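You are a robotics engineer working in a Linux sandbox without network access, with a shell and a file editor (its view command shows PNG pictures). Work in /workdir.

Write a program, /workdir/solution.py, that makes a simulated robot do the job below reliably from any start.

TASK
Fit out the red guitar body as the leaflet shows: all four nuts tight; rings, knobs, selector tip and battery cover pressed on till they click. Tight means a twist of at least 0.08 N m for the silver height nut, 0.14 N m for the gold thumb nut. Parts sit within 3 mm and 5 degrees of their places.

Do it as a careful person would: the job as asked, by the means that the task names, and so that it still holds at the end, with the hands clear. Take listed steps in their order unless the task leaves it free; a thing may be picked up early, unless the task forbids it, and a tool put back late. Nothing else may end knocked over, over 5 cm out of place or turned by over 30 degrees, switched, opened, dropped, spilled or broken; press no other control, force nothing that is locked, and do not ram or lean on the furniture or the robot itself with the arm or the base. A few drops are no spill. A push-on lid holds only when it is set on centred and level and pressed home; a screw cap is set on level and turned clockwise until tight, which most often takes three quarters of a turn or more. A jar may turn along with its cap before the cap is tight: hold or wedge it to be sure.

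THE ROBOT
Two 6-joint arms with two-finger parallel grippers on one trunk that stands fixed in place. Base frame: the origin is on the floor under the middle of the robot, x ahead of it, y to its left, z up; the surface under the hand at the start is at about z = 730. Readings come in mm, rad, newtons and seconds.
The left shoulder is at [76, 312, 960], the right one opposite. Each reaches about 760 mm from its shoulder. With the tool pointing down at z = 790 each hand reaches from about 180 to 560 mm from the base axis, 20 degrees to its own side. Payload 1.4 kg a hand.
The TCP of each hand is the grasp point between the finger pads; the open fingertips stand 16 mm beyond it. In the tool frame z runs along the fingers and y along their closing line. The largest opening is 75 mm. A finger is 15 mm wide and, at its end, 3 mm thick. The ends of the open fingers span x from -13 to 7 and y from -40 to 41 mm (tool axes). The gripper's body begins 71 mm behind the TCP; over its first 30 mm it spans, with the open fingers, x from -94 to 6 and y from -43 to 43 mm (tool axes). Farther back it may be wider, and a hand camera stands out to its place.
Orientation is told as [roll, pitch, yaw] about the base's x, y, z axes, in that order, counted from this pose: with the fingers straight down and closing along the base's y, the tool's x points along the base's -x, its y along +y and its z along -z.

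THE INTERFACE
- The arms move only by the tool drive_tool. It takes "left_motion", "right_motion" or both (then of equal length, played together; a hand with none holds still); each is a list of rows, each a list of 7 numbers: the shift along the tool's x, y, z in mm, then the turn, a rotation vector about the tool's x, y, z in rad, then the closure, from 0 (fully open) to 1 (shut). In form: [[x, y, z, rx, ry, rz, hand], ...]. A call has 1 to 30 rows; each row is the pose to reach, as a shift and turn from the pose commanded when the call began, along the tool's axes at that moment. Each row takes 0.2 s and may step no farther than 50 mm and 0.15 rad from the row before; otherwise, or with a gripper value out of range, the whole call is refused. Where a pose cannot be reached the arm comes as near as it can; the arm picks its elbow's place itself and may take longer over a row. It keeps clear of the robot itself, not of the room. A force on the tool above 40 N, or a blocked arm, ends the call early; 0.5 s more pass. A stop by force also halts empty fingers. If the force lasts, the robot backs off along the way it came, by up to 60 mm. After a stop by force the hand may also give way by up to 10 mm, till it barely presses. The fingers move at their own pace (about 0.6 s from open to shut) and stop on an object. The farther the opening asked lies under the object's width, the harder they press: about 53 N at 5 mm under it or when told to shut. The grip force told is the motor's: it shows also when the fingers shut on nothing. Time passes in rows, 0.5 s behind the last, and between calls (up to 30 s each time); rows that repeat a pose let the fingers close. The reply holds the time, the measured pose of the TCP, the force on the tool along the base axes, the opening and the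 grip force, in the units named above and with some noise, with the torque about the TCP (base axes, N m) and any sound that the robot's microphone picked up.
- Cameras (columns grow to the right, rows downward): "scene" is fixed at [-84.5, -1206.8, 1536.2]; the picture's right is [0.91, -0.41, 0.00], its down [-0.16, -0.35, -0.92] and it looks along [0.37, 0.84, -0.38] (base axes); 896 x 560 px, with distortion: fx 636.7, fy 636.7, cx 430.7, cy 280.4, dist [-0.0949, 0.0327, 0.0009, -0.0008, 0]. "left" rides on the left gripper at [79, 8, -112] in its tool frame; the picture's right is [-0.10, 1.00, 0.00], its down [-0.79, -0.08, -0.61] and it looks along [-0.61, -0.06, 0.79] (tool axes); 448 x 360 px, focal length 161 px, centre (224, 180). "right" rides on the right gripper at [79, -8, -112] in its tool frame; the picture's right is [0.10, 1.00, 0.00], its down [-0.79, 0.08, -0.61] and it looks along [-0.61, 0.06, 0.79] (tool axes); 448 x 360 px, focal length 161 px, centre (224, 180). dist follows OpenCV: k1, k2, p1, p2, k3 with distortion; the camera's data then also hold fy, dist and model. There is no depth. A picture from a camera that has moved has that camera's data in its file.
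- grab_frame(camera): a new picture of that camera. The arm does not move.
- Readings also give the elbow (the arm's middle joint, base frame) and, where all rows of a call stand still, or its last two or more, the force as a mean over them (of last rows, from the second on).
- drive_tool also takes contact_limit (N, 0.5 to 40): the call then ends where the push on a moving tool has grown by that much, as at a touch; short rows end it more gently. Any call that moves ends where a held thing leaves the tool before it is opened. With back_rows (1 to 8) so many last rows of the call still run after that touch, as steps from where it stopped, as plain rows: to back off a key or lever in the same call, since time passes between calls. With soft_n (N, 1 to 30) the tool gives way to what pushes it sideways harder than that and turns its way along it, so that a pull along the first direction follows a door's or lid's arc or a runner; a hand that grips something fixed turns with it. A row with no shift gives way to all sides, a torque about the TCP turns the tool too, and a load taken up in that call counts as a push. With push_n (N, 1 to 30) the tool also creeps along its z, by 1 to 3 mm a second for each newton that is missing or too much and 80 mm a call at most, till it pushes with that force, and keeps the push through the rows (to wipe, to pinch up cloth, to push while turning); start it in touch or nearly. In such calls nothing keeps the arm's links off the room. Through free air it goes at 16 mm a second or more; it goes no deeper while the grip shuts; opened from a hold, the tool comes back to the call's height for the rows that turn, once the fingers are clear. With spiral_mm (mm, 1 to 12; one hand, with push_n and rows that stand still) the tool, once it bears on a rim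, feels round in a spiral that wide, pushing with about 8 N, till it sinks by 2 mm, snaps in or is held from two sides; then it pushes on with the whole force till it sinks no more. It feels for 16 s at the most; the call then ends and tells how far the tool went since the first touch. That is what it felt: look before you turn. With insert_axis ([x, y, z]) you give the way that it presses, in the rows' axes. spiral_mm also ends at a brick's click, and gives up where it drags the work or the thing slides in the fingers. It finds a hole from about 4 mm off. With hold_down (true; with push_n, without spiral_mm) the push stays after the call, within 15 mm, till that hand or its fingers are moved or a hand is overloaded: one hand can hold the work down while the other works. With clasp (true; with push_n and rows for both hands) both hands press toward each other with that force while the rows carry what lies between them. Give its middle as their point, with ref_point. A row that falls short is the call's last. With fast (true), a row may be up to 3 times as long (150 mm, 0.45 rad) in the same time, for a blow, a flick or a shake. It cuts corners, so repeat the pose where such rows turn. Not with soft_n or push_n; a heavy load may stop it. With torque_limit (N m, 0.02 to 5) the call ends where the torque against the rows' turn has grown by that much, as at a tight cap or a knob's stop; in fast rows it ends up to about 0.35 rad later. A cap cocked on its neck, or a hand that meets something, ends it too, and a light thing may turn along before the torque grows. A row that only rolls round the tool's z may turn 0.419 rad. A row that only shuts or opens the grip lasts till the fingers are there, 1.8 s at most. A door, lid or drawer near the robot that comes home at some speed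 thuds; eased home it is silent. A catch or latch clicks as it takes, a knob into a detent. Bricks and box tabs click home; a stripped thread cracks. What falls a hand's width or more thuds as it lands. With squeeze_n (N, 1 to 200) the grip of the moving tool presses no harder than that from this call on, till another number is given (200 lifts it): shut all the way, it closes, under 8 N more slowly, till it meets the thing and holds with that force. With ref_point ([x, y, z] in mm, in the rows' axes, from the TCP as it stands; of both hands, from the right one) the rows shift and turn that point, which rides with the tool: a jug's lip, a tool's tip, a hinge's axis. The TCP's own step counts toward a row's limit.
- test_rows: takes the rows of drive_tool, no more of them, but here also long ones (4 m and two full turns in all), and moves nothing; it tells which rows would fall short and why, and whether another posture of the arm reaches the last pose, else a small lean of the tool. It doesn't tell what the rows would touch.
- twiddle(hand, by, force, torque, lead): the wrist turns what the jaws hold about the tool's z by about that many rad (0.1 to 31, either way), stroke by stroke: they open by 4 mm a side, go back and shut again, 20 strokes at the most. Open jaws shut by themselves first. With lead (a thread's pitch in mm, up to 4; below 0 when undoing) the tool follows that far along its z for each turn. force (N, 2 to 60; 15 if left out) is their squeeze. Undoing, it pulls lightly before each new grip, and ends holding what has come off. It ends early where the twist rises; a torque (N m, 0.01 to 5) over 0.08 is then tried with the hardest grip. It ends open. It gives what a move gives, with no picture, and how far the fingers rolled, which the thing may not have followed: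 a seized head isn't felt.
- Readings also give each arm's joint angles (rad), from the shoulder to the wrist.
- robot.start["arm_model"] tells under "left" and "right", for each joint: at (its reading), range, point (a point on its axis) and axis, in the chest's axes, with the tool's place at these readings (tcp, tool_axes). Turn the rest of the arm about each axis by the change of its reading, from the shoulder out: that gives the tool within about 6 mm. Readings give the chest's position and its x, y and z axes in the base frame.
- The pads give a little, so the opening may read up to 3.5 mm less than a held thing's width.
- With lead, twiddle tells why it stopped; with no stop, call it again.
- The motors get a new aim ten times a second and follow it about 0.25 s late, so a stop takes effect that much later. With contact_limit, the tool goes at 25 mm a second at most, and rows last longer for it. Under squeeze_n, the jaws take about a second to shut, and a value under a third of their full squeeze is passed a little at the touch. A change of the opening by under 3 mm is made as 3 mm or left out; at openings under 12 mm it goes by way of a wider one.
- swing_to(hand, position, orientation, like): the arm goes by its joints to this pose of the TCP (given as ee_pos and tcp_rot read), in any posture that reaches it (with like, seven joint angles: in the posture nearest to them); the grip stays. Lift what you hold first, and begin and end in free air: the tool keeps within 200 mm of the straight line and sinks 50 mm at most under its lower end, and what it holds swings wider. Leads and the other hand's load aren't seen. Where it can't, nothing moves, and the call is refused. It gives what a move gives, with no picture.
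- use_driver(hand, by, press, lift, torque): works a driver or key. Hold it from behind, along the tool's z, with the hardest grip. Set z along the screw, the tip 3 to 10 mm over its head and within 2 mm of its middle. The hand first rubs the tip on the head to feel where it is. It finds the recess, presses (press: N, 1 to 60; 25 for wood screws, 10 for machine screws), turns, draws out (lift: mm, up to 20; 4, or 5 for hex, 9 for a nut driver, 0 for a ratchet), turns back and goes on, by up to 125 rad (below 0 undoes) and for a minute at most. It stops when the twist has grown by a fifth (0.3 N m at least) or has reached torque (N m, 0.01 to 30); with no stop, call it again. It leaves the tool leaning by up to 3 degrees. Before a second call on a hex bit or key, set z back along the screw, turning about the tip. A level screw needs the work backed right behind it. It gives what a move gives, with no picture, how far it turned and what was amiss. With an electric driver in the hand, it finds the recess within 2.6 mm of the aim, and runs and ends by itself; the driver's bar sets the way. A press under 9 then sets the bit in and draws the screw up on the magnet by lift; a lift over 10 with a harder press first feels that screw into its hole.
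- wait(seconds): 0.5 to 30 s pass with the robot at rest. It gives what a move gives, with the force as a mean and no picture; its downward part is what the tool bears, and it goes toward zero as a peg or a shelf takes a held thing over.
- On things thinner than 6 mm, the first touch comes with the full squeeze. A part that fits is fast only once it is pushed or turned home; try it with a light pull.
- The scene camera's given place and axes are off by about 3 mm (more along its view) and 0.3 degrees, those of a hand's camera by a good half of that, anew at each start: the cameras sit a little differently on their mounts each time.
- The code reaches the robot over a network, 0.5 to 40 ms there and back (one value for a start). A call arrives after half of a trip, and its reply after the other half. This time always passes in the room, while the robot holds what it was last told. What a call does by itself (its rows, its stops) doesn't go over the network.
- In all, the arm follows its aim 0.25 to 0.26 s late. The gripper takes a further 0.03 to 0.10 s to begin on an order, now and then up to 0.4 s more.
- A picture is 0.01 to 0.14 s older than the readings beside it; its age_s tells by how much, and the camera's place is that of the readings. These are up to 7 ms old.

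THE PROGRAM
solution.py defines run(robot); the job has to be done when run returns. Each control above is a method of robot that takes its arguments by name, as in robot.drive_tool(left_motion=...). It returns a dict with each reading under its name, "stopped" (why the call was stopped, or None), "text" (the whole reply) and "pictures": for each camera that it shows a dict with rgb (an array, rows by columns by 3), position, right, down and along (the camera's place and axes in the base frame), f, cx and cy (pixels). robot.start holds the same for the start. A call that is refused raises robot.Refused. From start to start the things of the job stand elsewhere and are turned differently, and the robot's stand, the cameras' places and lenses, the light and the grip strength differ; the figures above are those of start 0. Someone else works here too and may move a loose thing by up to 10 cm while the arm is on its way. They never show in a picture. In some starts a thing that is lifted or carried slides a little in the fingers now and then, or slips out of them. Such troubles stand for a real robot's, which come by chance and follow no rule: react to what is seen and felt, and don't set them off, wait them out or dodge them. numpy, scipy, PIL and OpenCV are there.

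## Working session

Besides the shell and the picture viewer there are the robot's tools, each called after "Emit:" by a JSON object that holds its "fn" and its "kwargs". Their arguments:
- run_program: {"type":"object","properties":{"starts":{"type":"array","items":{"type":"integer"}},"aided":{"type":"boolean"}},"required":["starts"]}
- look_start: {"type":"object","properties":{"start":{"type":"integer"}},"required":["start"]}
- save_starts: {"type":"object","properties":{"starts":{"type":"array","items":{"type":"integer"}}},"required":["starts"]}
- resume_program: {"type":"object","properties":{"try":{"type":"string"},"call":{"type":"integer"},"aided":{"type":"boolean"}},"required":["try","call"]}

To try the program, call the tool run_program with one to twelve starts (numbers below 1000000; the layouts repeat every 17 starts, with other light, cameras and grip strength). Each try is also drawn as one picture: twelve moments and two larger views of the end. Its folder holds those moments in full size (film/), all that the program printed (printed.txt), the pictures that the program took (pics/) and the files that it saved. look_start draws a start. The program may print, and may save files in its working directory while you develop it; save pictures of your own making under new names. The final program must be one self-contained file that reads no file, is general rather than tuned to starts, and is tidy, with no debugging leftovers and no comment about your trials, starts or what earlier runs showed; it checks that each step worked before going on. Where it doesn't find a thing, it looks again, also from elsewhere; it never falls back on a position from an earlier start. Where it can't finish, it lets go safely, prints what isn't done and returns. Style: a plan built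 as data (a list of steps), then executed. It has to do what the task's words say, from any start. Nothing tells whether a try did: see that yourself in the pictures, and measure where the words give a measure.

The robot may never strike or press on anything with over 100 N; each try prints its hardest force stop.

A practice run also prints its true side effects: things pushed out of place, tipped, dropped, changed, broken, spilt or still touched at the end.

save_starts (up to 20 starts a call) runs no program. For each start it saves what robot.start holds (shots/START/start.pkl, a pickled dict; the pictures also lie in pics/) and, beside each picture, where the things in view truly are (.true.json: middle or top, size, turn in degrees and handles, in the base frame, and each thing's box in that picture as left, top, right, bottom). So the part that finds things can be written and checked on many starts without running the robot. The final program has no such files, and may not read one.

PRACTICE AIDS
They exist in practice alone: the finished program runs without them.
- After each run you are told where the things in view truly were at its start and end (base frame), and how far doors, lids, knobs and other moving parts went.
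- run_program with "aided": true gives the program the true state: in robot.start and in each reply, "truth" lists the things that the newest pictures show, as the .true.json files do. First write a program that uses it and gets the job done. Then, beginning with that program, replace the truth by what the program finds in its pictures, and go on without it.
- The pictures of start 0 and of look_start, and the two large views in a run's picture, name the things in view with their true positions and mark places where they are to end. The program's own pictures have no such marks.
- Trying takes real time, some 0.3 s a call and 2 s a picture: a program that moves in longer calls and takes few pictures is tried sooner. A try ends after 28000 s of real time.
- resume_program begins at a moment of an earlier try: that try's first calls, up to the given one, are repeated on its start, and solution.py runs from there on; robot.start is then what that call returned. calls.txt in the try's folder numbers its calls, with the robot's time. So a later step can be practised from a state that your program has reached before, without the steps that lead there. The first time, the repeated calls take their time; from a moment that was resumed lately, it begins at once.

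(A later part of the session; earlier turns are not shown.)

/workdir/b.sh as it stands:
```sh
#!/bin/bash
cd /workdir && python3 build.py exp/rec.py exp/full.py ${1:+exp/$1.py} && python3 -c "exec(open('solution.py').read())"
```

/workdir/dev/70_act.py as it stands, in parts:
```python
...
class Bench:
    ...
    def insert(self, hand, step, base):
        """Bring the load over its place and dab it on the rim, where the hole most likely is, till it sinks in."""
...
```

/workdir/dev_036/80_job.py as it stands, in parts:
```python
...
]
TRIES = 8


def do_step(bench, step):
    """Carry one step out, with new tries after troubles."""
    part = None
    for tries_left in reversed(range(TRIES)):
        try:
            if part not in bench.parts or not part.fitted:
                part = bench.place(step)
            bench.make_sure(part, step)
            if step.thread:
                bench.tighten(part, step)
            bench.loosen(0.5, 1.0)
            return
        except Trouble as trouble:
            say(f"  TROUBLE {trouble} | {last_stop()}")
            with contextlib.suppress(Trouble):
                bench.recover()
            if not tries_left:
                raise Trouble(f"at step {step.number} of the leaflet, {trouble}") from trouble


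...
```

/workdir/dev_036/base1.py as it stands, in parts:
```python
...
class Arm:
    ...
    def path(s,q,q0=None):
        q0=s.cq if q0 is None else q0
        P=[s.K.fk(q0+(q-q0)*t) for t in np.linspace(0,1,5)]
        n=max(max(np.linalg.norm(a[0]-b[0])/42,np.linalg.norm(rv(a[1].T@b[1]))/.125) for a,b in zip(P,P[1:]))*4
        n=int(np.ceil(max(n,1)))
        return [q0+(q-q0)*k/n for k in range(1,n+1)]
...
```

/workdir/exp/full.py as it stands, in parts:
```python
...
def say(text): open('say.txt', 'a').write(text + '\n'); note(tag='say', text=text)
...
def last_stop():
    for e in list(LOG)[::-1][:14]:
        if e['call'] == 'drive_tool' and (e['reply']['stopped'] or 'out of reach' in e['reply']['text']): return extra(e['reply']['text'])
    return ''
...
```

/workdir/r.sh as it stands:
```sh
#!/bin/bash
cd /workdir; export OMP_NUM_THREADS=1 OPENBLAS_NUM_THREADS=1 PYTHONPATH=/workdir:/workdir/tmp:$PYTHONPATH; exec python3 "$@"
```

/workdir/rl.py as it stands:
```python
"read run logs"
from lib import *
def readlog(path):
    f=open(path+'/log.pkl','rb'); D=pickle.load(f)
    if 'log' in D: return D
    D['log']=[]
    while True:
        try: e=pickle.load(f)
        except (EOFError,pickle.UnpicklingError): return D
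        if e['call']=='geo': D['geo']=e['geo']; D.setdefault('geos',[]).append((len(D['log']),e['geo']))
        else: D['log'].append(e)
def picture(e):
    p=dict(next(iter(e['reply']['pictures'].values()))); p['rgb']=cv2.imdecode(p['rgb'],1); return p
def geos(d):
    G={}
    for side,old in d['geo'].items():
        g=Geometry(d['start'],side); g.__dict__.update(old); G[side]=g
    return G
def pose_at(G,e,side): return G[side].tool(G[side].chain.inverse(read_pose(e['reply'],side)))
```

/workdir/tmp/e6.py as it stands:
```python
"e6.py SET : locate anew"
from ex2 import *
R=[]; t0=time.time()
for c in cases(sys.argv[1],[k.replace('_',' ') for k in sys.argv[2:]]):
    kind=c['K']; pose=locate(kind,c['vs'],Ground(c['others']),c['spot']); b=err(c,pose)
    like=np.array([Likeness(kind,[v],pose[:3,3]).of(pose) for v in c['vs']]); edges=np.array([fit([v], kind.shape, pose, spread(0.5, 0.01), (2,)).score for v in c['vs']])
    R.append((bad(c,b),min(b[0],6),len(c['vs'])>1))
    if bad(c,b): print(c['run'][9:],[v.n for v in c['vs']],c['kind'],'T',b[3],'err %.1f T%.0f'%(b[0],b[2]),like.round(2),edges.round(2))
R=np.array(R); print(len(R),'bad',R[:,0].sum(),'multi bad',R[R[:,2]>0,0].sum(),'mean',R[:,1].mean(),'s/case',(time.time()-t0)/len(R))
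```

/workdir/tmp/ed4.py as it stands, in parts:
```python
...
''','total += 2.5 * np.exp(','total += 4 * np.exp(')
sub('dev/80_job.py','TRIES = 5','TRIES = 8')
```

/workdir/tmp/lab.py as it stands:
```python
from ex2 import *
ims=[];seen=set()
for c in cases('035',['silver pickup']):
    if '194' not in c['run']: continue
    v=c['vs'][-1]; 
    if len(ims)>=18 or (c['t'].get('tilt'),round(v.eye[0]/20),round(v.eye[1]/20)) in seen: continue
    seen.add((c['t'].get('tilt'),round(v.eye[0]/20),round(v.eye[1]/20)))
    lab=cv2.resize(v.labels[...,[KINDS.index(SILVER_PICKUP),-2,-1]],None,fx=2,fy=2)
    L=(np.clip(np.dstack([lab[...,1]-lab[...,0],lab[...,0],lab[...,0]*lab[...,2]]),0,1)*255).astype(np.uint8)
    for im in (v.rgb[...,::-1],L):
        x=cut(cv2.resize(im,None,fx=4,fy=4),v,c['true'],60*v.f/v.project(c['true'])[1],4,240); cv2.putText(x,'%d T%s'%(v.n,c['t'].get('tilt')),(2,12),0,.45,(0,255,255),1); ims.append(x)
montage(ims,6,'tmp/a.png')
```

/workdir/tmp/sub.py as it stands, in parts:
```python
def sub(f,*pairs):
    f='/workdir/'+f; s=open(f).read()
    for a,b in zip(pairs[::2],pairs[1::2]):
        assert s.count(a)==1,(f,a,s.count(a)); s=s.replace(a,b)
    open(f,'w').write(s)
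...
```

```bash
cd /workdir; python3 - <<'EOF'
import sys; sys.path.insert(0,'tmp')
from sub import *
sub('dev/80_job.py','''TRIES = 8
''','''TRIES = 8
FAULTS = (Trouble, ValueError, cv2.error)  # the last two come from a fit that has nothing to go by
''','''        except Trouble as trouble:
            say(f"  TROUBLE {trouble} | {last_stop()}")
            with contextlib.suppress(Trouble):''','''        except FAULTS as trouble:
            say(f"  TROUBLE {trouble} | {last_stop()}")
            with contextlib.suppress(*FAULTS):''','''    except Trouble as trouble:
        print(''','''    except FAULTS as trouble:
        print(''')
EOF
python3 tmp/ov.py 032 | grep "^174" | cut -c1-200; python3 tmp/ov.py 031 | grep "^140" | cut -c1-200; cat tmp/smoke.py | head -40 | cut -c1-200; sleep 420; cat tmp/net8.txt
```

```text
174 L4 real 3269 | nut 737; nut 556; tai 66; bri 1041 p0SZTZTSZTSZTTTSTT!!; nut 558 d3; nut 485; pic 76; pic 165 p2; rin 116 p2; rin 97; bat 58; sel 89; pla 80; cov 177 p2 d3; tip 102 p2; kno 65; kno 
140 L4 real 3137 | nut 678 d8; nut 513T; tai 65; bri 2108 p0SSSSTSSSSSSSTSSSSSSSSSSSTSSSSTSSSST!!; nut 573; nut 491 d3; pic 75; pic 150 p2; rin 70; rin 137 p2; bat 83; sel 54; pla 606 p0ZZZTZZTZZZZTZZ
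"runs the fitting code against a perfect arm"
from rl import *
import lib
d=readlog('/workdir/runs/029_start119'); G=geos(d)
class R:
    start=d['start']; truth=None
    class Refused(Exception): pass
    def __init__(s): s.T={k:read_pose(s.start,k) for k in G}; s.w={k:75. for k in G}; s.rows=s.calls=0; s.tq=0; s.heard=None; s.part=20
    def rep(s):
        r={'stopped':None,'text':'','heard':s.heard}; s.heard=None; s.calls+=1
        for k,T in s.T.items(): r.update({k+'_ee_pos':T[:3,3].tolist(),k+'_tcp_rot':Rotation.from_matrix(T[:3,:3]@DOWN).as_euler('xyz').tolist(),k+'_width':s.w[k],k+'_joint angles':[0]*7,k+'_ft_force'
        return r
    def drive_tool(s,**kw):
        k='left' if 'left_motion' in kw else 'right'; rows=np.array(kw[k+'_motion']); P=[np.eye(4)]+[frame(r[:3],rot(r[3:6])) for r in rows]
        m=np.array([twist_to(a,b) for a,b in zip(P,P[1:])]); assert np.linalg.norm(m[:,:3],axis=1).max()<50 and np.linalg.norm(m[:,3:],axis=1).max()<.15
        s.T[k]=s.T[k]@P[-1]; s.rows+=len(rows); s.w[k]=max(s.part-1.3,75*(1-rows[-1,6])); return s.rep()
    def swing_to(s,**kw): return s.rep()
lib.last_stop=lib.truth_only=lib.against_truth=lambda *a:''
r=R(); b=Bench(r)
for h in b.hands: h.geometry.body=G[h.side].body; h.geometry.errors=np.r_[G[h.side].errors,0,0,0]; h.ground=b.bare; h.travel(PARKED,0)
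b.look=b.look_at_body=lambda h:None; b.refit_load=lambda *a:0.; b.refit_base=lambda h,v,p:p.pose; b.inspect=lambda p,home:home
press=Hand.press
def press2(h,*a): r.heard='snap'; press(h,*a)
Hand.press=press2
def fetch(step,goal):
    part=Part(step.kind,resting(step.kind,np.eye(3),np.array([-200.,-130,-36]))); b.parts.append(part)
    m=plan_move(b.hands,b.ground(part),part,step,goal,None,1e3); b.use(m.hand); m.hand.travel(raised(m.tool,40)); r.part=m.width
    b.chart=Chart(b.bare,m.hand.geometry.body); b.pick(part,m); return m.hand
b.fetch=fetch
PLAN[4].entry=PLAN[5].entry=7; b.reject=lambda *a:print('reject')
for step in PLAN[3:]:
    n=r.rows,r.calls; r.tq=lambda:.5 if step.thread and b.parts[-1].turned>37.7 else 0.
    b.recover=lambda:1/0; do_step(b,step); print(step.kind.name,r.rows-n[0],r.calls-n[1],flush=True)
100 8s loss 0.0752 up 0.164 
1000 78s loss 0.2091 up 0.249 
5000 398s loss 0.1858 up 0.135 
```

```bash
cd /workdir; while pgrep -f net.py >/dev/null; do sleep 3; done; cat tmp/net8.txt; python3 pack.py data/net8.pkl; cp dev/95_weights.py data/w8.py; (./r.sh tmp/e6.py lean > tmp/e6_lean8.txt 2>&1 &); ./r.sh tmp/lab.py; timeout 400 ./r.sh tmp/e6.py 035 silver_pickup | tail -12 | cut -c1-200;  ./r.sh tmp/e6.py flat > tmp/e6_flat8.txt 2>&1; tail -12 tmp/e6_flat8.txt | cut -c1-200; tail -1 tmp/e6_lean8.txt
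```

```text
100 8s loss 0.0752 up 0.164 
1000 78s loss 0.2091 up 0.249 
5000 398s loss 0.1858 up 0.135 
6000 489s loss 0.1951 up 0.114 
98874
198 [1080] silver pickup T 22 err 3.4 T22 [1.1] [0.75]
54 bad 1.0 multi bad 0.0 mean 1.064358998132264 s/case 1.3663602625882183
140 [636, 639] tailpiece T 0 err 4.4 T0 [1.04 0.73] [0.81 0.71]
140 [2752] ring T 0 err 5.5 T0 [1.32] [0.84]
140 [2819] selector T 0 err 4.4 T0 [1.15] [0.79]
140 [3099] battery cover T 0 err 4.8 T0 [1.6] [0.75]
140 [3119] battery cover T 0 err 4.6 T0 [1.74] [0.89]
144 [2066, 2068] thumb nut T 0 err 17.8 T90 [0.83 0.51] [0.5  0.45]
144 [2108] thumb nut T 0 err 16.1 T0 [0.89] [0.67]
149 [1202] selector tip T 89 err 4.6 T0 [0.79] [0.72]
142 bad 8.0 multi bad 2.0 mean 1.03807707083702 s/case 1.1692700218146956
```

View /workdir/tmp/a.png

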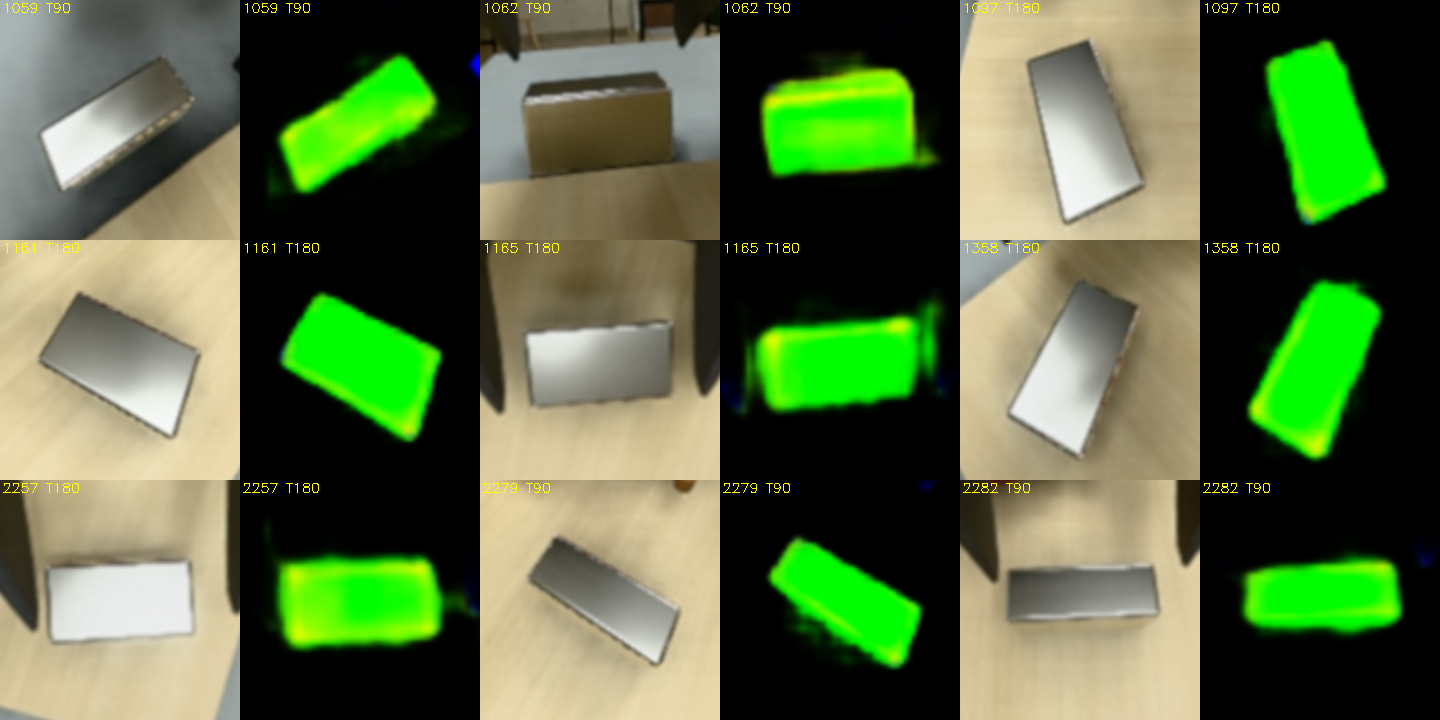

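```bash
cd /workdir; timeout 300 ./r.sh tmp/ex2.py 036 2>&1 | grep -v "no truth" | tail -22 | cut -c1-420; tail -1 tmp/e6_lean8.txt; (timeout 500 ./r.sh tmp/e6.py 036 silver_pickup control_plate bridge black_pickup > tmp/x1.txt 2>&1 &  timeout 500 ./r.sh tmp/e6.py 036 height_nut thumb_nut knob tailpiece > tmp/x2.txt 2>&1; wait); tail -n 12 tmp/x1.txt tmp/x2.txt | cut -c1-200; tail -1 tmp/e6_lean8.txt
```

```text
start212 [1557] knob [241. 164. -40.] T 0 err 4.4 T0 
start215 [571, 574] tailpiece [-323.   28.  -30.] T 0 err 69.0 T0 not shown
start215 [574] tailpiece [-323.   28.  -30.] T 0 err 15.6 T26 
start215 [1308] ring [-434. -126.  -35.] T 12 err 1.5 T7 
start216 [881] silver pickup [-403.  -11.  -23.] T 0 err 4.6 T17 
start217 [429, 433] tailpiece [-333.   24.  -30.] T 0 err 58.0 T0 not shown
start217 [433] tailpiece [-333.   24.  -30.] T 0 err 12.1 T17 
start217 [1069] control plate [ 171. -116.  -20.] T 0 err 1.8 T5 
start217 [1188, 1191] selector tip [100. 173. -42.] T 90 err 1.7 T90 not shown
start217 [1191] selector tip [100. 173. -42.] T 90 err 7.4 T0 
start217 [1191, 1194, 1197] selector tip [100. 173. -42.] T 90 err 1.8 T90 not shown
start217 [1197] selector tip [100. 173. -42.] T 90 err 3.3 T51 
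start218 [788] thumb nut [-193. -132.  -26.] T 90 err 0.6 T90 not shown
start218 [1167, 1170] battery [386. 154. -34.] T 50 err 7.6 T0 not shown
start218 [1170] battery [386. 154. -34.] T 50 err 18.4 T0 
start218 [1170, 1173] battery [386. 154. -34.] T 50 err 6.8 T0 
start218 [1170, 1173, 1175] battery [386. 154. -34.] T 50 err 7.5 T0 
start218 [1254] control plate [261. -92. -20.] T 0 err 1.5 T4 
start218 [1254, 1257] control plate [261. -92. -20.] T 0 err 0.8 T5 
start220 [1223, 1226] selector [463. -55. -32.] T 64 err 1.1 T64 not shown
start220 [1359] selector tip [440.   3. -42.] T 90 err 3.8 T54 
{'height nut': (70, 7), 'tailpiece': (32, 4), 'bridge': (27, 3), 'thumb nut': (69, 2), 'silver pickup': (28, 1), 'black pickup': (40, 0), 'ring': (75, 3), 'battery': (65, 4), 'selector': (28, 1), 'control plate': (62, 4), 'battery cover': (23, 0), 'selector tip': (67, 7), 'knob': (54, 1)}
153 bad 24.0 multi bad 3.0 mean 1.918903435025125 s/case 1.591280349718979
==> tmp/x1.txt <==
204 [480, 483] bridge T 0 err 86.5 T0 [ 0.87 -1.17] [0.8  0.12]
204 [483] bridge T 0 err 101.4 T86 [-0.01] [0.73]
204 [492] bridge T 0 err 5.7 T3 [0.73] [0.62]
204 [1120] control plate T 0 err 1.0 T6 [1.35] [0.75]
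217 [1069] control plate T 0 err 1.9 T5 [1.3] [0.7]
218 [1254] control plate T 0 err 1.5 T4 [1.38] [0.7]
218 [1254, 1257] control plate T 0 err 0.8 T5 [1.3  0.71] [0.69 0.48]
157 bad 7.0 multi bad 2.0 mean 1.0910181295372112 s/case 1.7949142577541861

==> tmp/x2.txt <==
212 [126] height nut T 30 err 4.7 T21 [0.48] [0.67]
212 [136] height nut T 30 err 4.4 T0 [0.81] [0.48]
212 [1557] knob T 0 err 4.4 T0 [1.24] [0.83]
215 [571, 574] tailpiece T 0 err 68.8 T0 [ 1.18 -1.18] [0.77 0.08]
215 [574] tailpiece T 0 err 10.7 T21 [0.53] [0.54]
217 [429, 433] tailpiece T 0 err 58.0 T0 [ 1.06 -1.05] [0.79 0.13]
217 [433] tailpiece T 0 err 7.5 T18 [1.] [0.66]
225 bad 7.0 multi bad 2.0 mean 0.9393779455770002 s/case 1.0204232258266872
153 bad 24.0 multi bad 3.0 mean 1.918903435025125 s/case 1.591280349718979
```

```bash
cd /workdir; timeout 400 ./r.sh tmp/smoke.py 2>&1 | tail -18 | cut -c1-160; python3 final.py; ./b.sh; rm -rf dev_037; cp -r dev dev_037; ls -la solution.py
```

```text
bridge 135 16
reject
thumb nut 1430 174
reject
thumb nut 1267 140
silver pickup 99 13
black pickup 96 13
ring 108 15
ring 108 15
battery 98 13
selector 106 13
control plate 112 14
battery cover 115 15
selector tip 118 15
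knob 106 15
knob 99 15
2556 lines; long 0 max 120 bytes 230346
-rw-r--r-- 1 agent agent 238923 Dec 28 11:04 solution.py
```

Emit:
{"fn": "run_program", "kwargs": {"starts": [210,211,214,219,222,223,226,228,229,230,234,235], "aided": true}}

```text
start 210: the program ran to its end; ended at 3393 s after 1522 calls; force stops 0; side effects: none; picture: runs/037_start210/film.png
truly, at the start (base frame, mm): black guitar pickup middle [483.0, 253.0, 755.0], turned 89.0 degrees; silver guitar pickup middle [364.0, 387.0, 749.0], turned -80.0 degrees; silver guitar bridge middle [471.0, 330.0, 747.0], turned 55.0 degrees; gold tailpiece middle [319.0, -93.0, 745.0], turned 162.0 degrees; silver control plate middle [675.0, -368.0, 754.0], turned -167.0 degrees; pickup selector middle [467.0, -364.0, 763.0], turned 36.0 degrees; blue preamp battery middle [544.0, -354.0, 750.0], turned 104.0 degrees; cream pickup ring middle [671.0, 342.0, 743.0], turned 69.0 degrees; cream pickup ring middle [642.0, 240.0, 746.0], turned -115.0 degrees; silver height nut middle [409.0, 147.0, 746.0], turned -85.0 degrees; gold thumb nut middle [352.0, 110.0, 748.0], turned -155.0 degrees; silver height nut middle [345.0, 318.0, 746.0], turned -169.0 degrees; gold thumb nut middle [344.0, 274.0, 748.0], turned -50.0 degrees; black control knob middle [413.0, -271.0, 750.0], turned 20.0 degrees; black control knob middle [622.0, -263.0, 750.0], turned 67.0 degrees; orange selector tip middle [467.0, -435.0, 748.0], turned 89.0 degrees
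truly, at the end (base frame, mm): black guitar pickup middle [515.0, -104.0, 777.0], turned 90.0 degrees; silver guitar pickup middle [515.0, -28.0, 777.0], turned -89.0 degrees; silver guitar bridge middle [515.0, 23.0, 793.0], turned 90.0 degrees; gold tailpiece middle [516.0, 70.0, 787.0], turned 89.0 degrees; silver control plate middle [432.0, 38.0, 780.0], turned -90.0 degrees; pickup selector middle [436.0, -121.0, 783.0], turned 77.0 degrees; blue preamp battery middle [603.0, 32.0, 764.0], turned -91.0 degrees; cream pickup ring middle [515.0, -104.0, 782.0], turned 90.0 degrees; cream pickup ring middle [516.0, -28.0, 782.0], turned -89.0 degrees; silver height nut middle [479.0, 23.0, 784.0], turned -99.0 degrees; gold thumb nut middle [557.0, 70.0, 800.0], turned 172.0 degrees; silver height nut middle [553.0, 23.0, 784.0], turned 148.0 degrees; gold thumb nut middle [475.0, 70.0, 800.0], turned 47.0 degrees; black control knob middle [432.0, 66.0, 793.0], turned 59.0 degrees; orange selector tip middle [436.0, -121.0, 801.0], turned 171.0 degrees; black battery cover middle [604.0, 31.0, 783.0], turned -91.0 degrees
The guitar is fitted out.

start 211: the program ran to its end; ended at 3894 s after 1714 calls; force stops 0; side effects: none; picture: runs/037_start211/film.png
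truly, at the start (base frame, mm): black guitar pickup middle [554.0, 408.0, 755.0], turned -173.0 degrees; silver guitar pickup middle [462.0, 446.0, 749.0], turned 90.0 degrees; silver guitar bridge middle [411.0, 151.0, 747.0], turned 175.0 degrees; gold tailpiece middle [371.0, 245.0, 736.0], turned 0.0 degrees; silver control plate middle [483.0, -438.0, 754.0], turned 42.0 degrees; pickup selector middle [584.0, -324.0, 763.0], turned -161.0 degrees; blue preamp battery middle [421.0, -239.0, 750.0], turned 176.0 degrees; cream pickup ring middle [630.0, 412.0, 746.0], turned -159.0 degrees; cream pickup ring middle [701.0, 289.0, 747.0], turned 75.0 degrees; gold thumb nut middle [588.0, 220.0, 748.0], turned -108.0 degrees; silver height nut middle [420.0, 304.0, 746.0], turned -147.0 degrees; gold thumb nut middle [366.0, 337.0, 740.0], turned -81.0 degrees; black control knob middle [722.0, -257.0, 740.0], turned -104.0 degrees; black control knob middle [534.0, -345.0, 750.0], turned 89.0 degrees; orange selector tip middle [406.0, -184.0, 748.0], turned 63.0 degrees; black battery cover middle [445.0, -327.0, 751.0], turned -179.0 degrees
truly, at the end (base frame, mm): silver guitar pickup middle [567.0, 19.0, 777.0], turned -90.0 degrees; silver guitar bridge middle [567.0, 71.0, 793.0], turned -91.0 degrees; gold tailpiece middle [567.0, 117.0, 787.0], turned 88.0 degrees; silver control plate middle [484.0, 85.0, 780.0], turned -91.0 degrees; cream pickup ring middle [567.0, 19.0, 782.0], turned 90.0 degrees; silver height nut middle [531.0, 70.0, 784.0], turned 132.0 degrees; gold thumb nut middle [609.0, 117.0, 800.0], turned -157.0 degrees; silver height nut middle [605.0, 70.0, 784.0], turned -179.0 degrees; gold thumb nut middle [527.0, 117.0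, 800.0], turned 8.0 degrees; black control knob middle [484.0, 113.0, 793.0], turned -145.0 degrees; black control knob middle [484.0, 57.0, 793.0], turned 163.0 degrees; black battery cover middle [656.0, 78.0, 783.0], turned -91.0 degrees
The guitar is fitted out.

start 214: the program ran to its end; ended at 3633 s after 1598 calls; force stops 0; side effects: none; picture: runs/037_start214/film.png
truly, at the start (base frame, mm): black guitar pickup middle [559.0, 250.0, 755.0], turned -2.0 degrees; silver guitar pickup middle [522.0, 180.0, 755.0], turned 87.0 degrees; silver guitar bridge middle [658.0, 129.0, 747.0], turned 89.0 degrees; gold tailpiece middle [389.0, 155.0, 748.0], turned -25.0 degrees; silver control plate middle [543.0, -543.0, 754.0], turned -148.0 degrees; pickup selector middle [444.0, -473.0, 763.0], turned -42.0 degrees; blue preamp battery middle [390.0, -342.0, 750.0], turned -14.0 degrees; cream pickup ring middle [700.0, 330.0, 742.0], turned -11.0 degrees; cream pickup ring middle [649.0, 195.0, 746.0], turned -90.0 degrees; silver height nut middle [563.0, 111.0, 746.0], turned -86.0 degrees; gold thumb nut middle [383.0, 274.0, 748.0], turned -19.0 degrees; gold thumb nut middle [407.0, 65.0, 748.0], turned -10.0 degrees; black control knob middle [705.0, -367.0, 750.0], turned -32.0 degrees; black control knob middle [567.0, -423.0, 750.0], turned 134.0 degrees; orange selector tip middle [402.0, -236.0, 748.0], turned 68.0 degrees; black battery cover middle [653.0, -530.0, 748.0], turned -180.0 degrees
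truly, at the end (base frame, mm): black guitar pickup middle [565.0, -160.0, 777.0], turned -91.0 degrees; silver guitar pickup middle [567.0, -84.0, 777.0], turned 88.0 degrees; silver guitar bridge middle [569.0, -31.0, 793.0], turned 89.0 degrees; gold tailpiece middle [569.0, 15.0, 787.0], turned -92.0 degrees; silver control plate middle [485.0, -17.0, 780.0], turned -91.0 degrees; pickup selector middle [486.0, -176.0, 783.0], turned 10.0 degrees; blue preamp battery middle [656.0, -26.0, 764.0], turned -91.0 degrees; cream pickup ring middle [567.0, -83.0, 782.0], turned -92.0 degrees; cream pickup ring middle [566.0, -159.0, 782.0], turned -91.0 degrees; gold thumb nut middle [528.0, 16.0, 800.0], turned -77.0 degrees; gold thumb nut middle [610.0, 14.0, 800.0], turned -19.0 degrees; black control knob middle [484.0, -45.0, 793.0], turned -13.0 degrees; black control knob middle [485.0, 11.0, 793.0], turned -176.0 degrees; orange selector tip middle [486.0, -176.0, 801.0], turned 11.0 degrees; black battery cover middle [657.0, -25.0, 783.0], turned 88.0 degrees
The guitar is fitted out.

start 219: the program ran to its end; ended at 3491 s after 1519 calls; force stops 0; side effects: none; picture: runs/037_start219/film.png
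truly, at the start (base frame, mm): black guitar pickup middle [413.0, 433.0, 749.0], turned 88.0 degrees; silver guitar pickup middle [511.0, 363.0, 755.0], turned -161.0 degrees; silver guitar bridge middle [559.0, 268.0, 747.0], turned -109.0 degrees; gold tailpiece middle [486.0, 222.0, 748.0], turned -90.0 degrees; silver control plate middle [593.0, -334.0, 758.0], turned 159.0 degrees; pickup selector middle [382.0, -360.0, 763.0], turned 2.0 degrees; blue preamp battery middle [398.0, -233.0, 750.0], turned -2.0 degrees; cream pickup ring middle [656.0, 381.0, 744.0], turned -179.0 degrees; cream pickup ring middle [422.0, 336.0, 746.0], turned 6.0 degrees; silver height nut middle [354.0, 248.0, 746.0], turned 131.0 degrees; gold thumb nut middle [353.0, 330.0, 748.0], turned 56.0 degrees; silver height nut middle [394.0, 254.0, 746.0], turned 175.0 degrees; gold thumb nut middle [352.0, 401.0, 748.0], turned 110.0 degrees; black control knob middle [340.0, -97.0, 750.0], turned -42.0 degrees; black control knob middle [467.0, -299.0, 750.0], turned 119.0 degrees; orange selector tip middle [432.0, -339.0, 748.0], turned 100.0 degrees
truly, at the end (base frame, mm): black guitar pickup middle [515.0, -52.0, 777.0], turned -89.0 degrees; silver guitar pickup middle [516.0, 24.0, 777.0], turned -89.0 degrees; silver guitar bridge middle [515.0, 74.0, 793.0], turned -90.0 degrees; gold tailpiece middle [516.0, 122.0, 787.0], turned -91.0 degrees; silver control plate middle [431.0, 88.0, 780.0], turned -90.0 degrees; pickup selector middle [436.0, -71.0, 783.0], turned 45.0 degrees; blue preamp battery middle [602.0, 85.0, 764.0], turned -90.0 degrees; cream pickup ring middle [515.0, 24.0, 782.0], turned 91.0 degrees; cream pickup ring middle [515.0, -52.0,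 782.0], turned 91.0 degrees; silver height nut middle [552.0, 75.0, 784.0], turned 120.0 degrees; gold thumb nut middle [474.0, 122.0, 800.0], turned -1.0 degrees; silver height nut middle [478.0, 75.0, 784.0], turned -134.0 degrees; gold thumb nut middle [556.0, 122.0, 800.0], turned -89.0 degrees; black control knob middle [431.0, 60.0, 793.0], turned -35.0 degrees; black control knob middle [431.0, 116.0, 793.0], turned -97.0 degrees; orange selector tip middle [436.0, -71.0, 801.0], turned 146.0 degrees
The guitar is fitted out.

start 222: the program ran to its end; ended at 5536 s after 2427 calls; force stops 0; side effects: none; picture: runs/037_start222/film.png
truly, at the start (base frame, mm): black guitar pickup middle [387.0, 88.0, 755.0], turned -69.0 degrees; silver guitar pickup middle [536.0, 245.0, 755.0], turned -90.0 degrees; silver guitar bridge middle [472.0, 364.0, 747.0], turned -13.0 degrees; gold tailpiece middle [467.0, 236.0, 748.0], turned -173.0 degrees; silver control plate middle [650.0, -394.0, 758.0], turned 47.0 degrees; pickup selector middle [724.0, -306.0, 751.0], turned 132.0 degrees; blue preamp battery middle [564.0, -319.0, 750.0], turned -15.0 degrees; cream pickup ring middle [716.0, 362.0, 743.0], turned 112.0 degrees; cream pickup ring middle [649.0, 245.0, 746.0], turned -90.0 degrees; silver height nut middle [619.0, 326.0, 746.0], turned 2.0 degrees; gold thumb nut middle [371.0, 172.0, 741.0], turned -163.0 degrees; silver height nut middle [371.0, 250.0, 734.0], turned -74.0 degrees; gold thumb nut middle [403.0, 323.0, 748.0], turned -104.0 degrees; black control knob middle [396.0, -443.0, 750.0], turned 161.0 degrees; black control knob middle [400.0, -129.0, 750.0], turned 28.0 degrees; orange selector tip middle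 [349.0, -351.0, 736.0], turned 113.0 degrees
truly, at the end (base frame, mm): black guitar pickup middle [565.0, -102.0, 777.0], turned -90.0 degrees; silver guitar pickup middle [565.0, -25.0, 777.0], turned -92.0 degrees; silver guitar bridge middle [565.0, 26.0, 793.0], turned -90.0 degrees; gold tailpiece middle [568.0, 73.0, 787.0], turned -91.0 degrees; silver control plate middle [394.0, 83.0, 757.0], turned -54.0 degrees; pickup selector middle [486.0, -120.0, 783.0], turned 130.0 degrees; cream pickup ring middle [566.0, -26.0, 782.0], turned 88.0 degrees; cream pickup ring middle [565.0, -102.0, 782.0], turned -90.0 degrees; gold thumb nut middle [526.0, 73.0, 800.0], turned -92.0 degrees; silver height nut middle [529.0, 26.0, 784.0], turned 15.0 degrees; black control knob middle [401.0, 54.0, 761.0], turned -80.0 degrees; black control knob middle [421.0, 127.0, 750.0], turned 42.0 degrees; orange selector tip middle [486.0, -120.0, 801.0], turned 32.0 degrees; black battery cover middle [654.0, 34.0, 783.0], turned 90.0 degrees
FAILED knob
The guitar is fitted out.

start 223: the program ran to its end; ended at 3275 s after 1518 calls; force stops 0; side effects: none; picture: runs/037_start223/film.png
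truly, at the start (base frame, mm): black guitar pickup middle [544.0, 452.0, 755.0], turned 59.0 degrees; silver guitar pickup middle [455.0, 427.0, 755.0], turned -26.0 degrees; silver guitar bridge middle [677.0, 251.0, 747.0], turned -69.0 degrees; gold tailpiece middle [536.0, 272.0, 748.0], turned -90.0 degrees; silver control plate middle [713.0, -279.0, 755.0], turned -177.0 degrees; pickup selector middle [516.0, -334.0, 763.0], turned 160.0 degrees; blue preamp battery middle [371.0, -173.0, 746.0], turned -112.0 degrees; cream pickup ring middle [644.0, 447.0, 746.0], turned -153.0 degrees; cream pickup ring middle [604.0, 339.0, 746.0], turned -103.0 degrees; silver height nut middle [359.0, 433.0, 734.0], turned 29.0 degrees; gold thumb nut middle [368.0, 176.0, 740.0], turned 86.0 degrees; silver height nut middle [453.0, 307.0, 746.0], turned -113.0 degrees; gold thumb nut middle [366.0, 339.0, 740.0], turned -86.0 degrees; black control knob middle [402.0, 113.0, 750.0], turned 131.0 degrees; black control knob middle [547.0, -238.0, 750.0], turned -28.0 degrees; orange selector tip middle [430.0, -206.0, 748.0], turned 58.0 degrees
truly, at the end (base frame, mm): black guitar pickup middle [566.0, -2.0, 777.0], turned 90.0 degrees; silver guitar pickup middle [565.0, 73.0, 777.0], turned -91.0 degrees; silver guitar bridge middle [566.0, 124.0, 793.0], turned -89.0 degrees; gold tailpiece middle [564.0, 172.0, 787.0], turned -90.0 degrees; silver control plate middle [481.0, 140.0, 780.0], turned -90.0 degrees; cream pickup ring middle [565.0, 73.0, 782.0], turned -91.0 degrees; cream pickup ring middle [566.0, -3.0, 782.0], turned -90.0 degrees; silver height nut middle [528.0, 124.0, 784.0], turned -21.0 degrees; gold thumb nut middle [606.0, 171.0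, 800.0], turned 93.0 degrees; silver height nut middle [602.0, 124.0, 784.0], turned -132.0 degrees; gold thumb nut middle [524.0, 171.0, 800.0], turned 4.0 degrees; black control knob middle [481.0, 112.0, 793.0], turned -22.0 degrees; black control knob middle [481.0, 168.0, 793.0], turned -93.0 degrees; black battery cover middle [653.0, 134.0, 783.0], turned 91.0 degrees
The guitar is fitted out.

start 226: the program ran to its end; ended at 3289 s after 1487 calls; force stops 0; side effects: none; picture: runs/037_start226/film.png
truly, at the start (base frame, mm): black guitar pickup middle [455.0, 433.0, 751.0], turned 158.0 degrees; silver guitar pickup middle [562.0, 293.0, 755.0], turned -88.0 degrees; silver guitar bridge middle [599.0, 220.0, 747.0], turned -90.0 degrees; gold tailpiece middle [420.0, 211.0, 748.0], turned 71.0 degrees; silver control plate middle [639.0, -251.0, 758.0], turned 17.0 degrees; pickup selector middle [627.0, -418.0, 763.0], turned -157.0 degrees; blue preamp battery middle [373.0, -375.0, 750.0], turned 53.0 degrees; cream pickup ring middle [605.0, 426.0, 743.0], turned -82.0 degrees; cream pickup ring middle [678.0, 293.0, 747.0], turned -60.0 degrees; silver height nut middle [395.0, 269.0, 746.0], turned -89.0 degrees; gold thumb nut middle [311.0, 209.0, 736.0], turned -11.0 degrees; silver height nut middle [347.0, 280.0, 746.0], turned -33.0 degrees; gold thumb nut middle [313.0, 353.0, 740.0], turned -74.0 degrees; black control knob middle [428.0, -230.0, 750.0], turned -136.0 degrees; black control knob middle [437.0, -330.0, 750.0], turned -24.0 degrees; orange selector tip middle [482.0, -375.0, 748.0], turned 75.0 degrees
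truly, at the end (base frame, mm): black guitar pickup middle [516.0, -56.0, 777.0], turned -91.0 degrees; silver guitar pickup middle [518.0, 21.0, 777.0], turned -91.0 degrees; silver guitar bridge middle [519.0, 72.0, 793.0], turned -91.0 degrees; gold tailpiece middle [519.0, 119.0, 787.0], turned 88.0 degrees; blue preamp battery middle [606.0, 80.0, 764.0], turned -91.0 degrees; cream pickup ring middle [517.0, -56.0, 782.0], turned -91.0 degrees; cream pickup ring middle [518.0, 20.0, 782.0], turned -91.0 degrees; silver height nut middle [556.0, 71.0, 784.0], turned -115.0 degrees; gold thumb nut middle [560.0, 118.0, 800.0], turned -59.0 degrees; black battery cover middle [607.0, 79.0, 783.0], turned 88.0 degrees
The guitar is fitted out.

start 228: the program ran to its end; ended at 3863 s after 1661 calls; force stops 0; side effects: none; picture: runs/037_start228/film.png
truly, at the start (base frame, mm): black guitar pickup middle [554.0, 408.0, 755.0], turned -173.0 degrees; silver guitar pickup middle [462.0, 446.0, 749.0], turned 90.0 degrees; silver guitar bridge middle [411.0, 151.0, 747.0], turned 175.0 degrees; gold tailpiece middle [371.0, 245.0, 736.0], turned 0.0 degrees; silver control plate middle [483.0, -438.0, 754.0], turned 42.0 degrees; pickup selector middle [584.0, -324.0, 763.0], turned -161.0 degrees; blue preamp battery middle [421.0, -239.0, 750.0], turned 176.0 degrees; cream pickup ring middle [630.0, 412.0, 746.0], turned -159.0 degrees; cream pickup ring middle [701.0, 289.0, 747.0], turned 75.0 degrees; gold thumb nut middle [588.0, 220.0, 748.0], turned -108.0 degrees; silver height nut middle [420.0, 304.0, 746.0], turned -147.0 degrees; gold thumb nut middle [366.0, 337.0, 740.0], turned -81.0 degrees; black control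 knob middle [722.0, -257.0, 740.0], turned -104.0 degrees; black control knob middle [534.0, -345.0, 750.0], turned 89.0 degrees; orange selector tip middle [406.0, -184.0, 748.0], turned 63.0 degrees; black battery cover middle [445.0, -327.0, 751.0], turned -179.0 degrees
truly, at the end (base frame, mm): black guitar pickup middle [565.0, -57.0, 777.0], turned 89.0 degrees; silver guitar pickup middle [566.0, 19.0, 777.0], turned -90.0 degrees; silver guitar bridge middle [567.0, 71.0, 793.0], turned -90.0 degrees; gold tailpiece middle [567.0, 117.0, 787.0], turned 88.0 degrees; silver control plate middle [483.0, 84.0, 780.0], turned -91.0 degrees; pickup selector middle [486.0, -75.0, 783.0], turned -127.0 degrees; cream pickup ring middle [565.0, -57.0, 782.0], turned -91.0 degrees; cream pickup ring middle [566.0, 19.0, 782.0], turned 90.0 degrees; silver height nut middle [530.0, 71.0, 784.0], turned 135.0 degrees; gold thumb nut middle [526.0, 118.0, 800.0], turned -40.0 degrees; silver height nut middle [604.0, 70.0, 784.0], turned -177.0 degrees; gold thumb nut middle [608.0, 117.0, 800.0], turned 135.0 degrees; black control knob middle [483.0, 112.0, 793.0], turned 2.0 degrees; black control knob middle [482.0, 56.0, 793.0], turned 162.0 degrees; orange selector tip middle [486.0, -75.0, 801.0], turned 170.0 degrees; black battery cover middle [655.0, 78.0, 783.0], turned -91.0 degrees
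The guitar is fitted out.

start 229: the program ran to its end; ended at 6414 s after 3008 calls; force stops 0; side effects: guitar bridge on the floor; picture: runs/037_start229/film.png
truly, at the start (base frame, mm): black guitar pickup middle [520.0, 479.0, 751.0], turned 122.0 degrees; silver guitar pickup middle [536.0, 345.0, 755.0], turned -90.0 degrees; silver guitar bridge middle [649.0, 270.0, 747.0], turned -90.0 degrees; gold tailpiece middle [441.0, 244.0, 748.0], turned -86.0 degrees; silver control plate middle [687.0, -295.0, 758.0], turned -122.0 degrees; pickup selector middle [399.0, -171.0, 763.0], turned -154.0 degrees; blue preamp battery middle [394.0, -302.0, 750.0], turned -24.0 degrees; cream pickup ring middle [682.0, 462.0, 746.0], turned -57.0 degrees; cream pickup ring middle [436.0, 399.0, 746.0], turned -9.0 degrees; silver height nut middle [441.0, 285.0, 746.0], turned -158.0 degrees; gold thumb nut middle [369.0, 331.0, 736.0], turned 30.0 degrees; silver height nut middle [374.0, 443.0, 740.0], turned 30.0 degrees; gold thumb nut middle [362.0, 214.0, 736.0], turned 178.0 degrees; black control knob middle [469.0, -355.0, 750.0], turned 3.0 degrees; black control knob middle [730.0, -198.0, 738.0], turned -89.0 degrees; orange selector tip middle [568.0, -284.0, 748.0], turned 152.0 degrees
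truly, at the end (base frame, mm): black guitar pickup middle [566.0, -6.0, 777.0], turned 90.0 degrees; silver guitar pickup middle [567.0, 70.0, 777.0], turned -91.0 degrees; gold tailpiece middle [568.0, 167.0, 787.0], turned -92.0 degrees; silver control plate middle [485.0, 135.0, 780.0], turned -91.0 degrees; pickup selector middle [487.0, -24.0, 783.0], turned -136.0 degrees; cream pickup ring middle [568.0, 69.0, 782.0], turned -91.0 degrees; cream pickup ring middle [566.0, -7.0, 782.0], turned -90.0 degrees; silver height nut middle [531.0, 121.0, 784.0], turned -160.0 degrees; gold thumb nut middle [528.0, 168.0, 800.0], turned 92.0 degrees; silver height nut middle [605.0, 120.0, 784.0], turned -123.0 degrees; gold thumb nut middle [610.0, 167.0, 800.0], turned 138.0 degrees; black control knob middle [484.0, 107.0, 793.0], turned 53.0 degrees; black control knob middle [485.0, 163.0, 793.0], turned 107.0 degrees; orange selector tip middle [487.0, -24.0, 801.0], turned 75.0 degrees; black battery cover middle [657.0, 128.0, 783.0], turned -91.0 degrees
FAILED bridge
The guitar is fitted out.

start 230: the program ran to its end; ended at 2876 s after 1300 calls; force stops 0; side effects: none; picture: runs/037_start230/film.png
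truly, at the start (base frame, mm): black guitar pickup middle [436.0, 425.0, 755.0], turned -90.0 degrees; silver guitar pickup middle [439.0, 356.0, 755.0], turned -123.0 degrees; silver guitar bridge middle [505.0, 451.0, 747.0], turned -16.0 degrees; gold tailpiece middle [295.0, 455.0, 748.0], turned 21.0 degrees; silver control plate middle [615.0, -261.0, 754.0], turned 120.0 degrees; pickup selector middle [579.0, -341.0, 763.0], turned 171.0 degrees; blue preamp battery middle [455.0, -304.0, 750.0], turned 83.0 degrees; cream pickup ring middle [629.0, 475.0, 742.0], turned -103.0 degrees; cream pickup ring middle [604.0, 371.0, 747.0], turned -128.0 degrees; silver height nut middle [282.0, 169.0, 746.0], turned -36.0 degrees; gold thumb nut middle [263.0, 77.0, 740.0], turned -82.0 degrees; silver height nut middle [435.0, 273.0, 746.0], turned -15.0 degrees; gold thumb nut middle [623.0, 240.0, 736.0], turned 94.0 degrees; black control knob middle [337.0, -161.0, 750.0], turned 9.0 degrees; black control knob middle [492.0, -206.0, 750.0], turned 88.0 degrees; orange selector tip middle [455.0, -225.0, 748.0], turned 124.0 degrees
truly, at the end (base frame, mm): black guitar pickup middle [465.0, -2.0, 777.0], turned -90.0 degrees; silver guitar pickup middle [466.0, 74.0, 777.0], turned -90.0 degrees; silver guitar bridge middle [467.0, 124.0, 793.0], turned -90.0 degrees; gold tailpiece middle [467.0, 172.0, 787.0], turned 89.0 degrees; silver control plate middle [383.0, 139.0, 780.0], turned -90.0 degrees; pickup selector middle [387.0, -21.0, 783.0], turned -138.0 degrees; cream pickup ring middle [466.0, 73.0, 782.0], turned -90.0 degrees; cream pickup ring middle [466.0, -3.0, 782.0], turned -90.0 degrees; silver height nut middle [504.0, 124.0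, 784.0], turned -28.0 degrees; gold thumb nut middle [426.0, 171.0, 800.0], turned 58.0 degrees; silver height nut middle [430.0, 124.0, 784.0], turned 171.0 degrees; gold thumb nut middle [508.0, 171.0, 800.0], turned 58.0 degrees; black control knob middle [383.0, 111.0, 793.0], turned 171.0 degrees; black control knob middle [383.0, 167.0, 793.0], turned -7.0 degrees; orange selector tip middle [387.0, -21.0, 801.0], turned 15.0 degrees; black battery cover middle [555.0, 132.0, 783.0], turned 90.0 degrees
The guitar is fitted out.

start 234: the program ran to its end; ended at 4827 s after 2276 calls; force stops 0; side effects: none; picture: runs/037_start234/film.png
truly, at the start (base frame, mm): black guitar pickup middle [407.0, 455.0, 755.0], turned -27.0 degrees; silver guitar pickup middle [336.0, 297.0, 755.0], turned -154.0 degrees; silver guitar bridge middle [549.0, 270.0, 747.0], turned -90.0 degrees; gold tailpiece middle [477.0, 319.0, 748.0], turned 2.0 degrees; silver control plate middle [548.0, -211.0, 758.0], turned 33.0 degrees; pickup selector middle [282.0, -68.0, 763.0], turned 88.0 degrees; blue preamp battery middle [500.0, -332.0, 750.0], turned 135.0 degrees; cream pickup ring middle [558.0, 325.0, 746.0], turned -91.0 degrees; silver height nut middle [295.0, 385.0, 746.0], turned -59.0 degrees; gold thumb nut middle [292.0, 18.0, 748.0], turned -121.0 degrees; silver height nut middle [265.0, 176.0, 734.0], turned -67.0 degrees; gold thumb nut middle [276.0, 484.0, 736.0], turned -163.0 degrees; black control knob middle [283.0, -227.0, 750.0], turned -116.0 degrees; black control knob middle [340.0, -202.0, 750.0], turned -42.0 degrees; orange selector tip middle [639.0, -57.0, 736.0], turned -91.0 degrees; black battery cover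 middle [421.0, -356.0, 751.0], turned -100.0 degrees
truly, at the end (base frame, mm): black guitar pickup middle [465.0, -3.0, 777.0], turned -90.0 degrees; silver guitar pickup middle [465.0, 73.0, 777.0], turned -91.0 degrees; silver guitar bridge middle [465.0, 124.0, 793.0], turned -90.0 degrees; gold tailpiece middle [466.0, 171.0, 787.0], turned 89.0 degrees; silver control plate middle [382.0, 138.0, 780.0], turned -90.0 degrees; pickup selector middle [388.0, -21.0, 783.0], turned 72.0 degrees; cream pickup ring middle [466.0, 73.0, 782.0], turned -91.0 degrees; cream pickup ring middle [465.0, -3.0, 782.0], turned -89.0 degrees; silver height nut middle [503.0, 124.0, 784.0], turned -107.0 degrees; gold thumb nut middle [507.0, 171.0, 800.0], turned 23.0 degrees; silver height nut middle [429.0, 124.0, 784.0], turned 156.0 degrees; gold thumb nut middle [425.0, 171.0, 800.0], turned 92.0 degrees; black control knob middle [382.0, 166.0, 793.0], turned 150.0 degrees; black control knob middle [382.0, 110.0, 793.0], turned -149.0 degrees; orange selector tip middle [317.0, 3.0, 751.0], turned -13.0 degrees; black battery cover middle [554.0, 132.0, 783.0], turned 90.0 degrees
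FAILED selector tip
The guitar is fitted out.

start 235: the program ran to its end; ended at 3173 s after 1405 calls; force stops 0; side effects: none; picture: runs/037_start235/film.png
truly, at the start (base frame, mm): black guitar pickup middle [396.0, 324.0, 755.0], turned 105.0 degrees; silver guitar pickup middle [490.0, 232.0, 755.0], turned -47.0 degrees; silver guitar bridge middle [287.0, 203.0, 747.0], turned -173.0 degrees; gold tailpiece middle [445.0, 148.0, 748.0], turned 85.0 degrees; silver control plate middle [374.0, -318.0, 758.0], turned -28.0 degrees; pickup selector middle [285.0, -347.0, 763.0], turned 62.0 degrees; blue preamp battery middle [620.0, -443.0, 744.0], turned -89.0 degrees; cream pickup ring middle [496.0, 319.0, 746.0], turned 89.0 degrees; cream pickup ring middle [608.0, 315.0, 746.0], turned 127.0 degrees; silver height nut middle [290.0, 331.0, 746.0], turned 71.0 degrees; gold thumb nut middle [573.0, 161.0, 748.0], turned 176.0 degrees; silver height nut middle [629.0, 208.0, 738.0], turned 29.0 degrees; gold thumb nut middle [270.0, 290.0, 740.0], turned -93.0 degrees; black control knob middle [606.0, -327.0, 750.0], turned 9.0 degrees; black control knob middle [476.0, -273.0, 750.0], turned -167.0 degrees; orange selector tip middle [425.0, -444.0, 748.0], turned -117.0 degrees
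truly, at the end (base frame, mm): black guitar pickup middle [467.0, -96.0, 777.0], turned 89.0 degrees; silver guitar pickup middle [467.0, -20.0, 777.0], turned -90.0 degrees; silver guitar bridge middle [469.0, 32.0, 793.0], turned -91.0 degrees; gold tailpiece middle [468.0, 78.0, 787.0], turned 88.0 degrees; silver control plate middle [384.0, 44.0, 780.0], turned -91.0 degrees; pickup selector middle [388.0, -115.0, 783.0], turned 104.0 degrees; blue preamp battery middle [557.0, 40.0, 764.0], turned -91.0 degrees; cream pickup ring middle [467.0, -96.0, 782.0], turned 89.0 degrees; cream pickup ring middle [468.0, -20.0, 782.0], turned 90.0 degrees; silver height nut middle [505.0, 30.0, 784.0], turned 32.0 degrees; silver height nut middle [431.0, 31.0, 784.0], turned -168.0 degrees; gold thumb nut middle [428.0, 78.0, 800.0], turned -113.0 degrees; black control knob middle [385.0, 72.0, 793.0], turned 68.0 degrees; black battery cover middle [556.0, 39.0, 783.0], turned 90.0 degrees
The guitar is fitted out.
```

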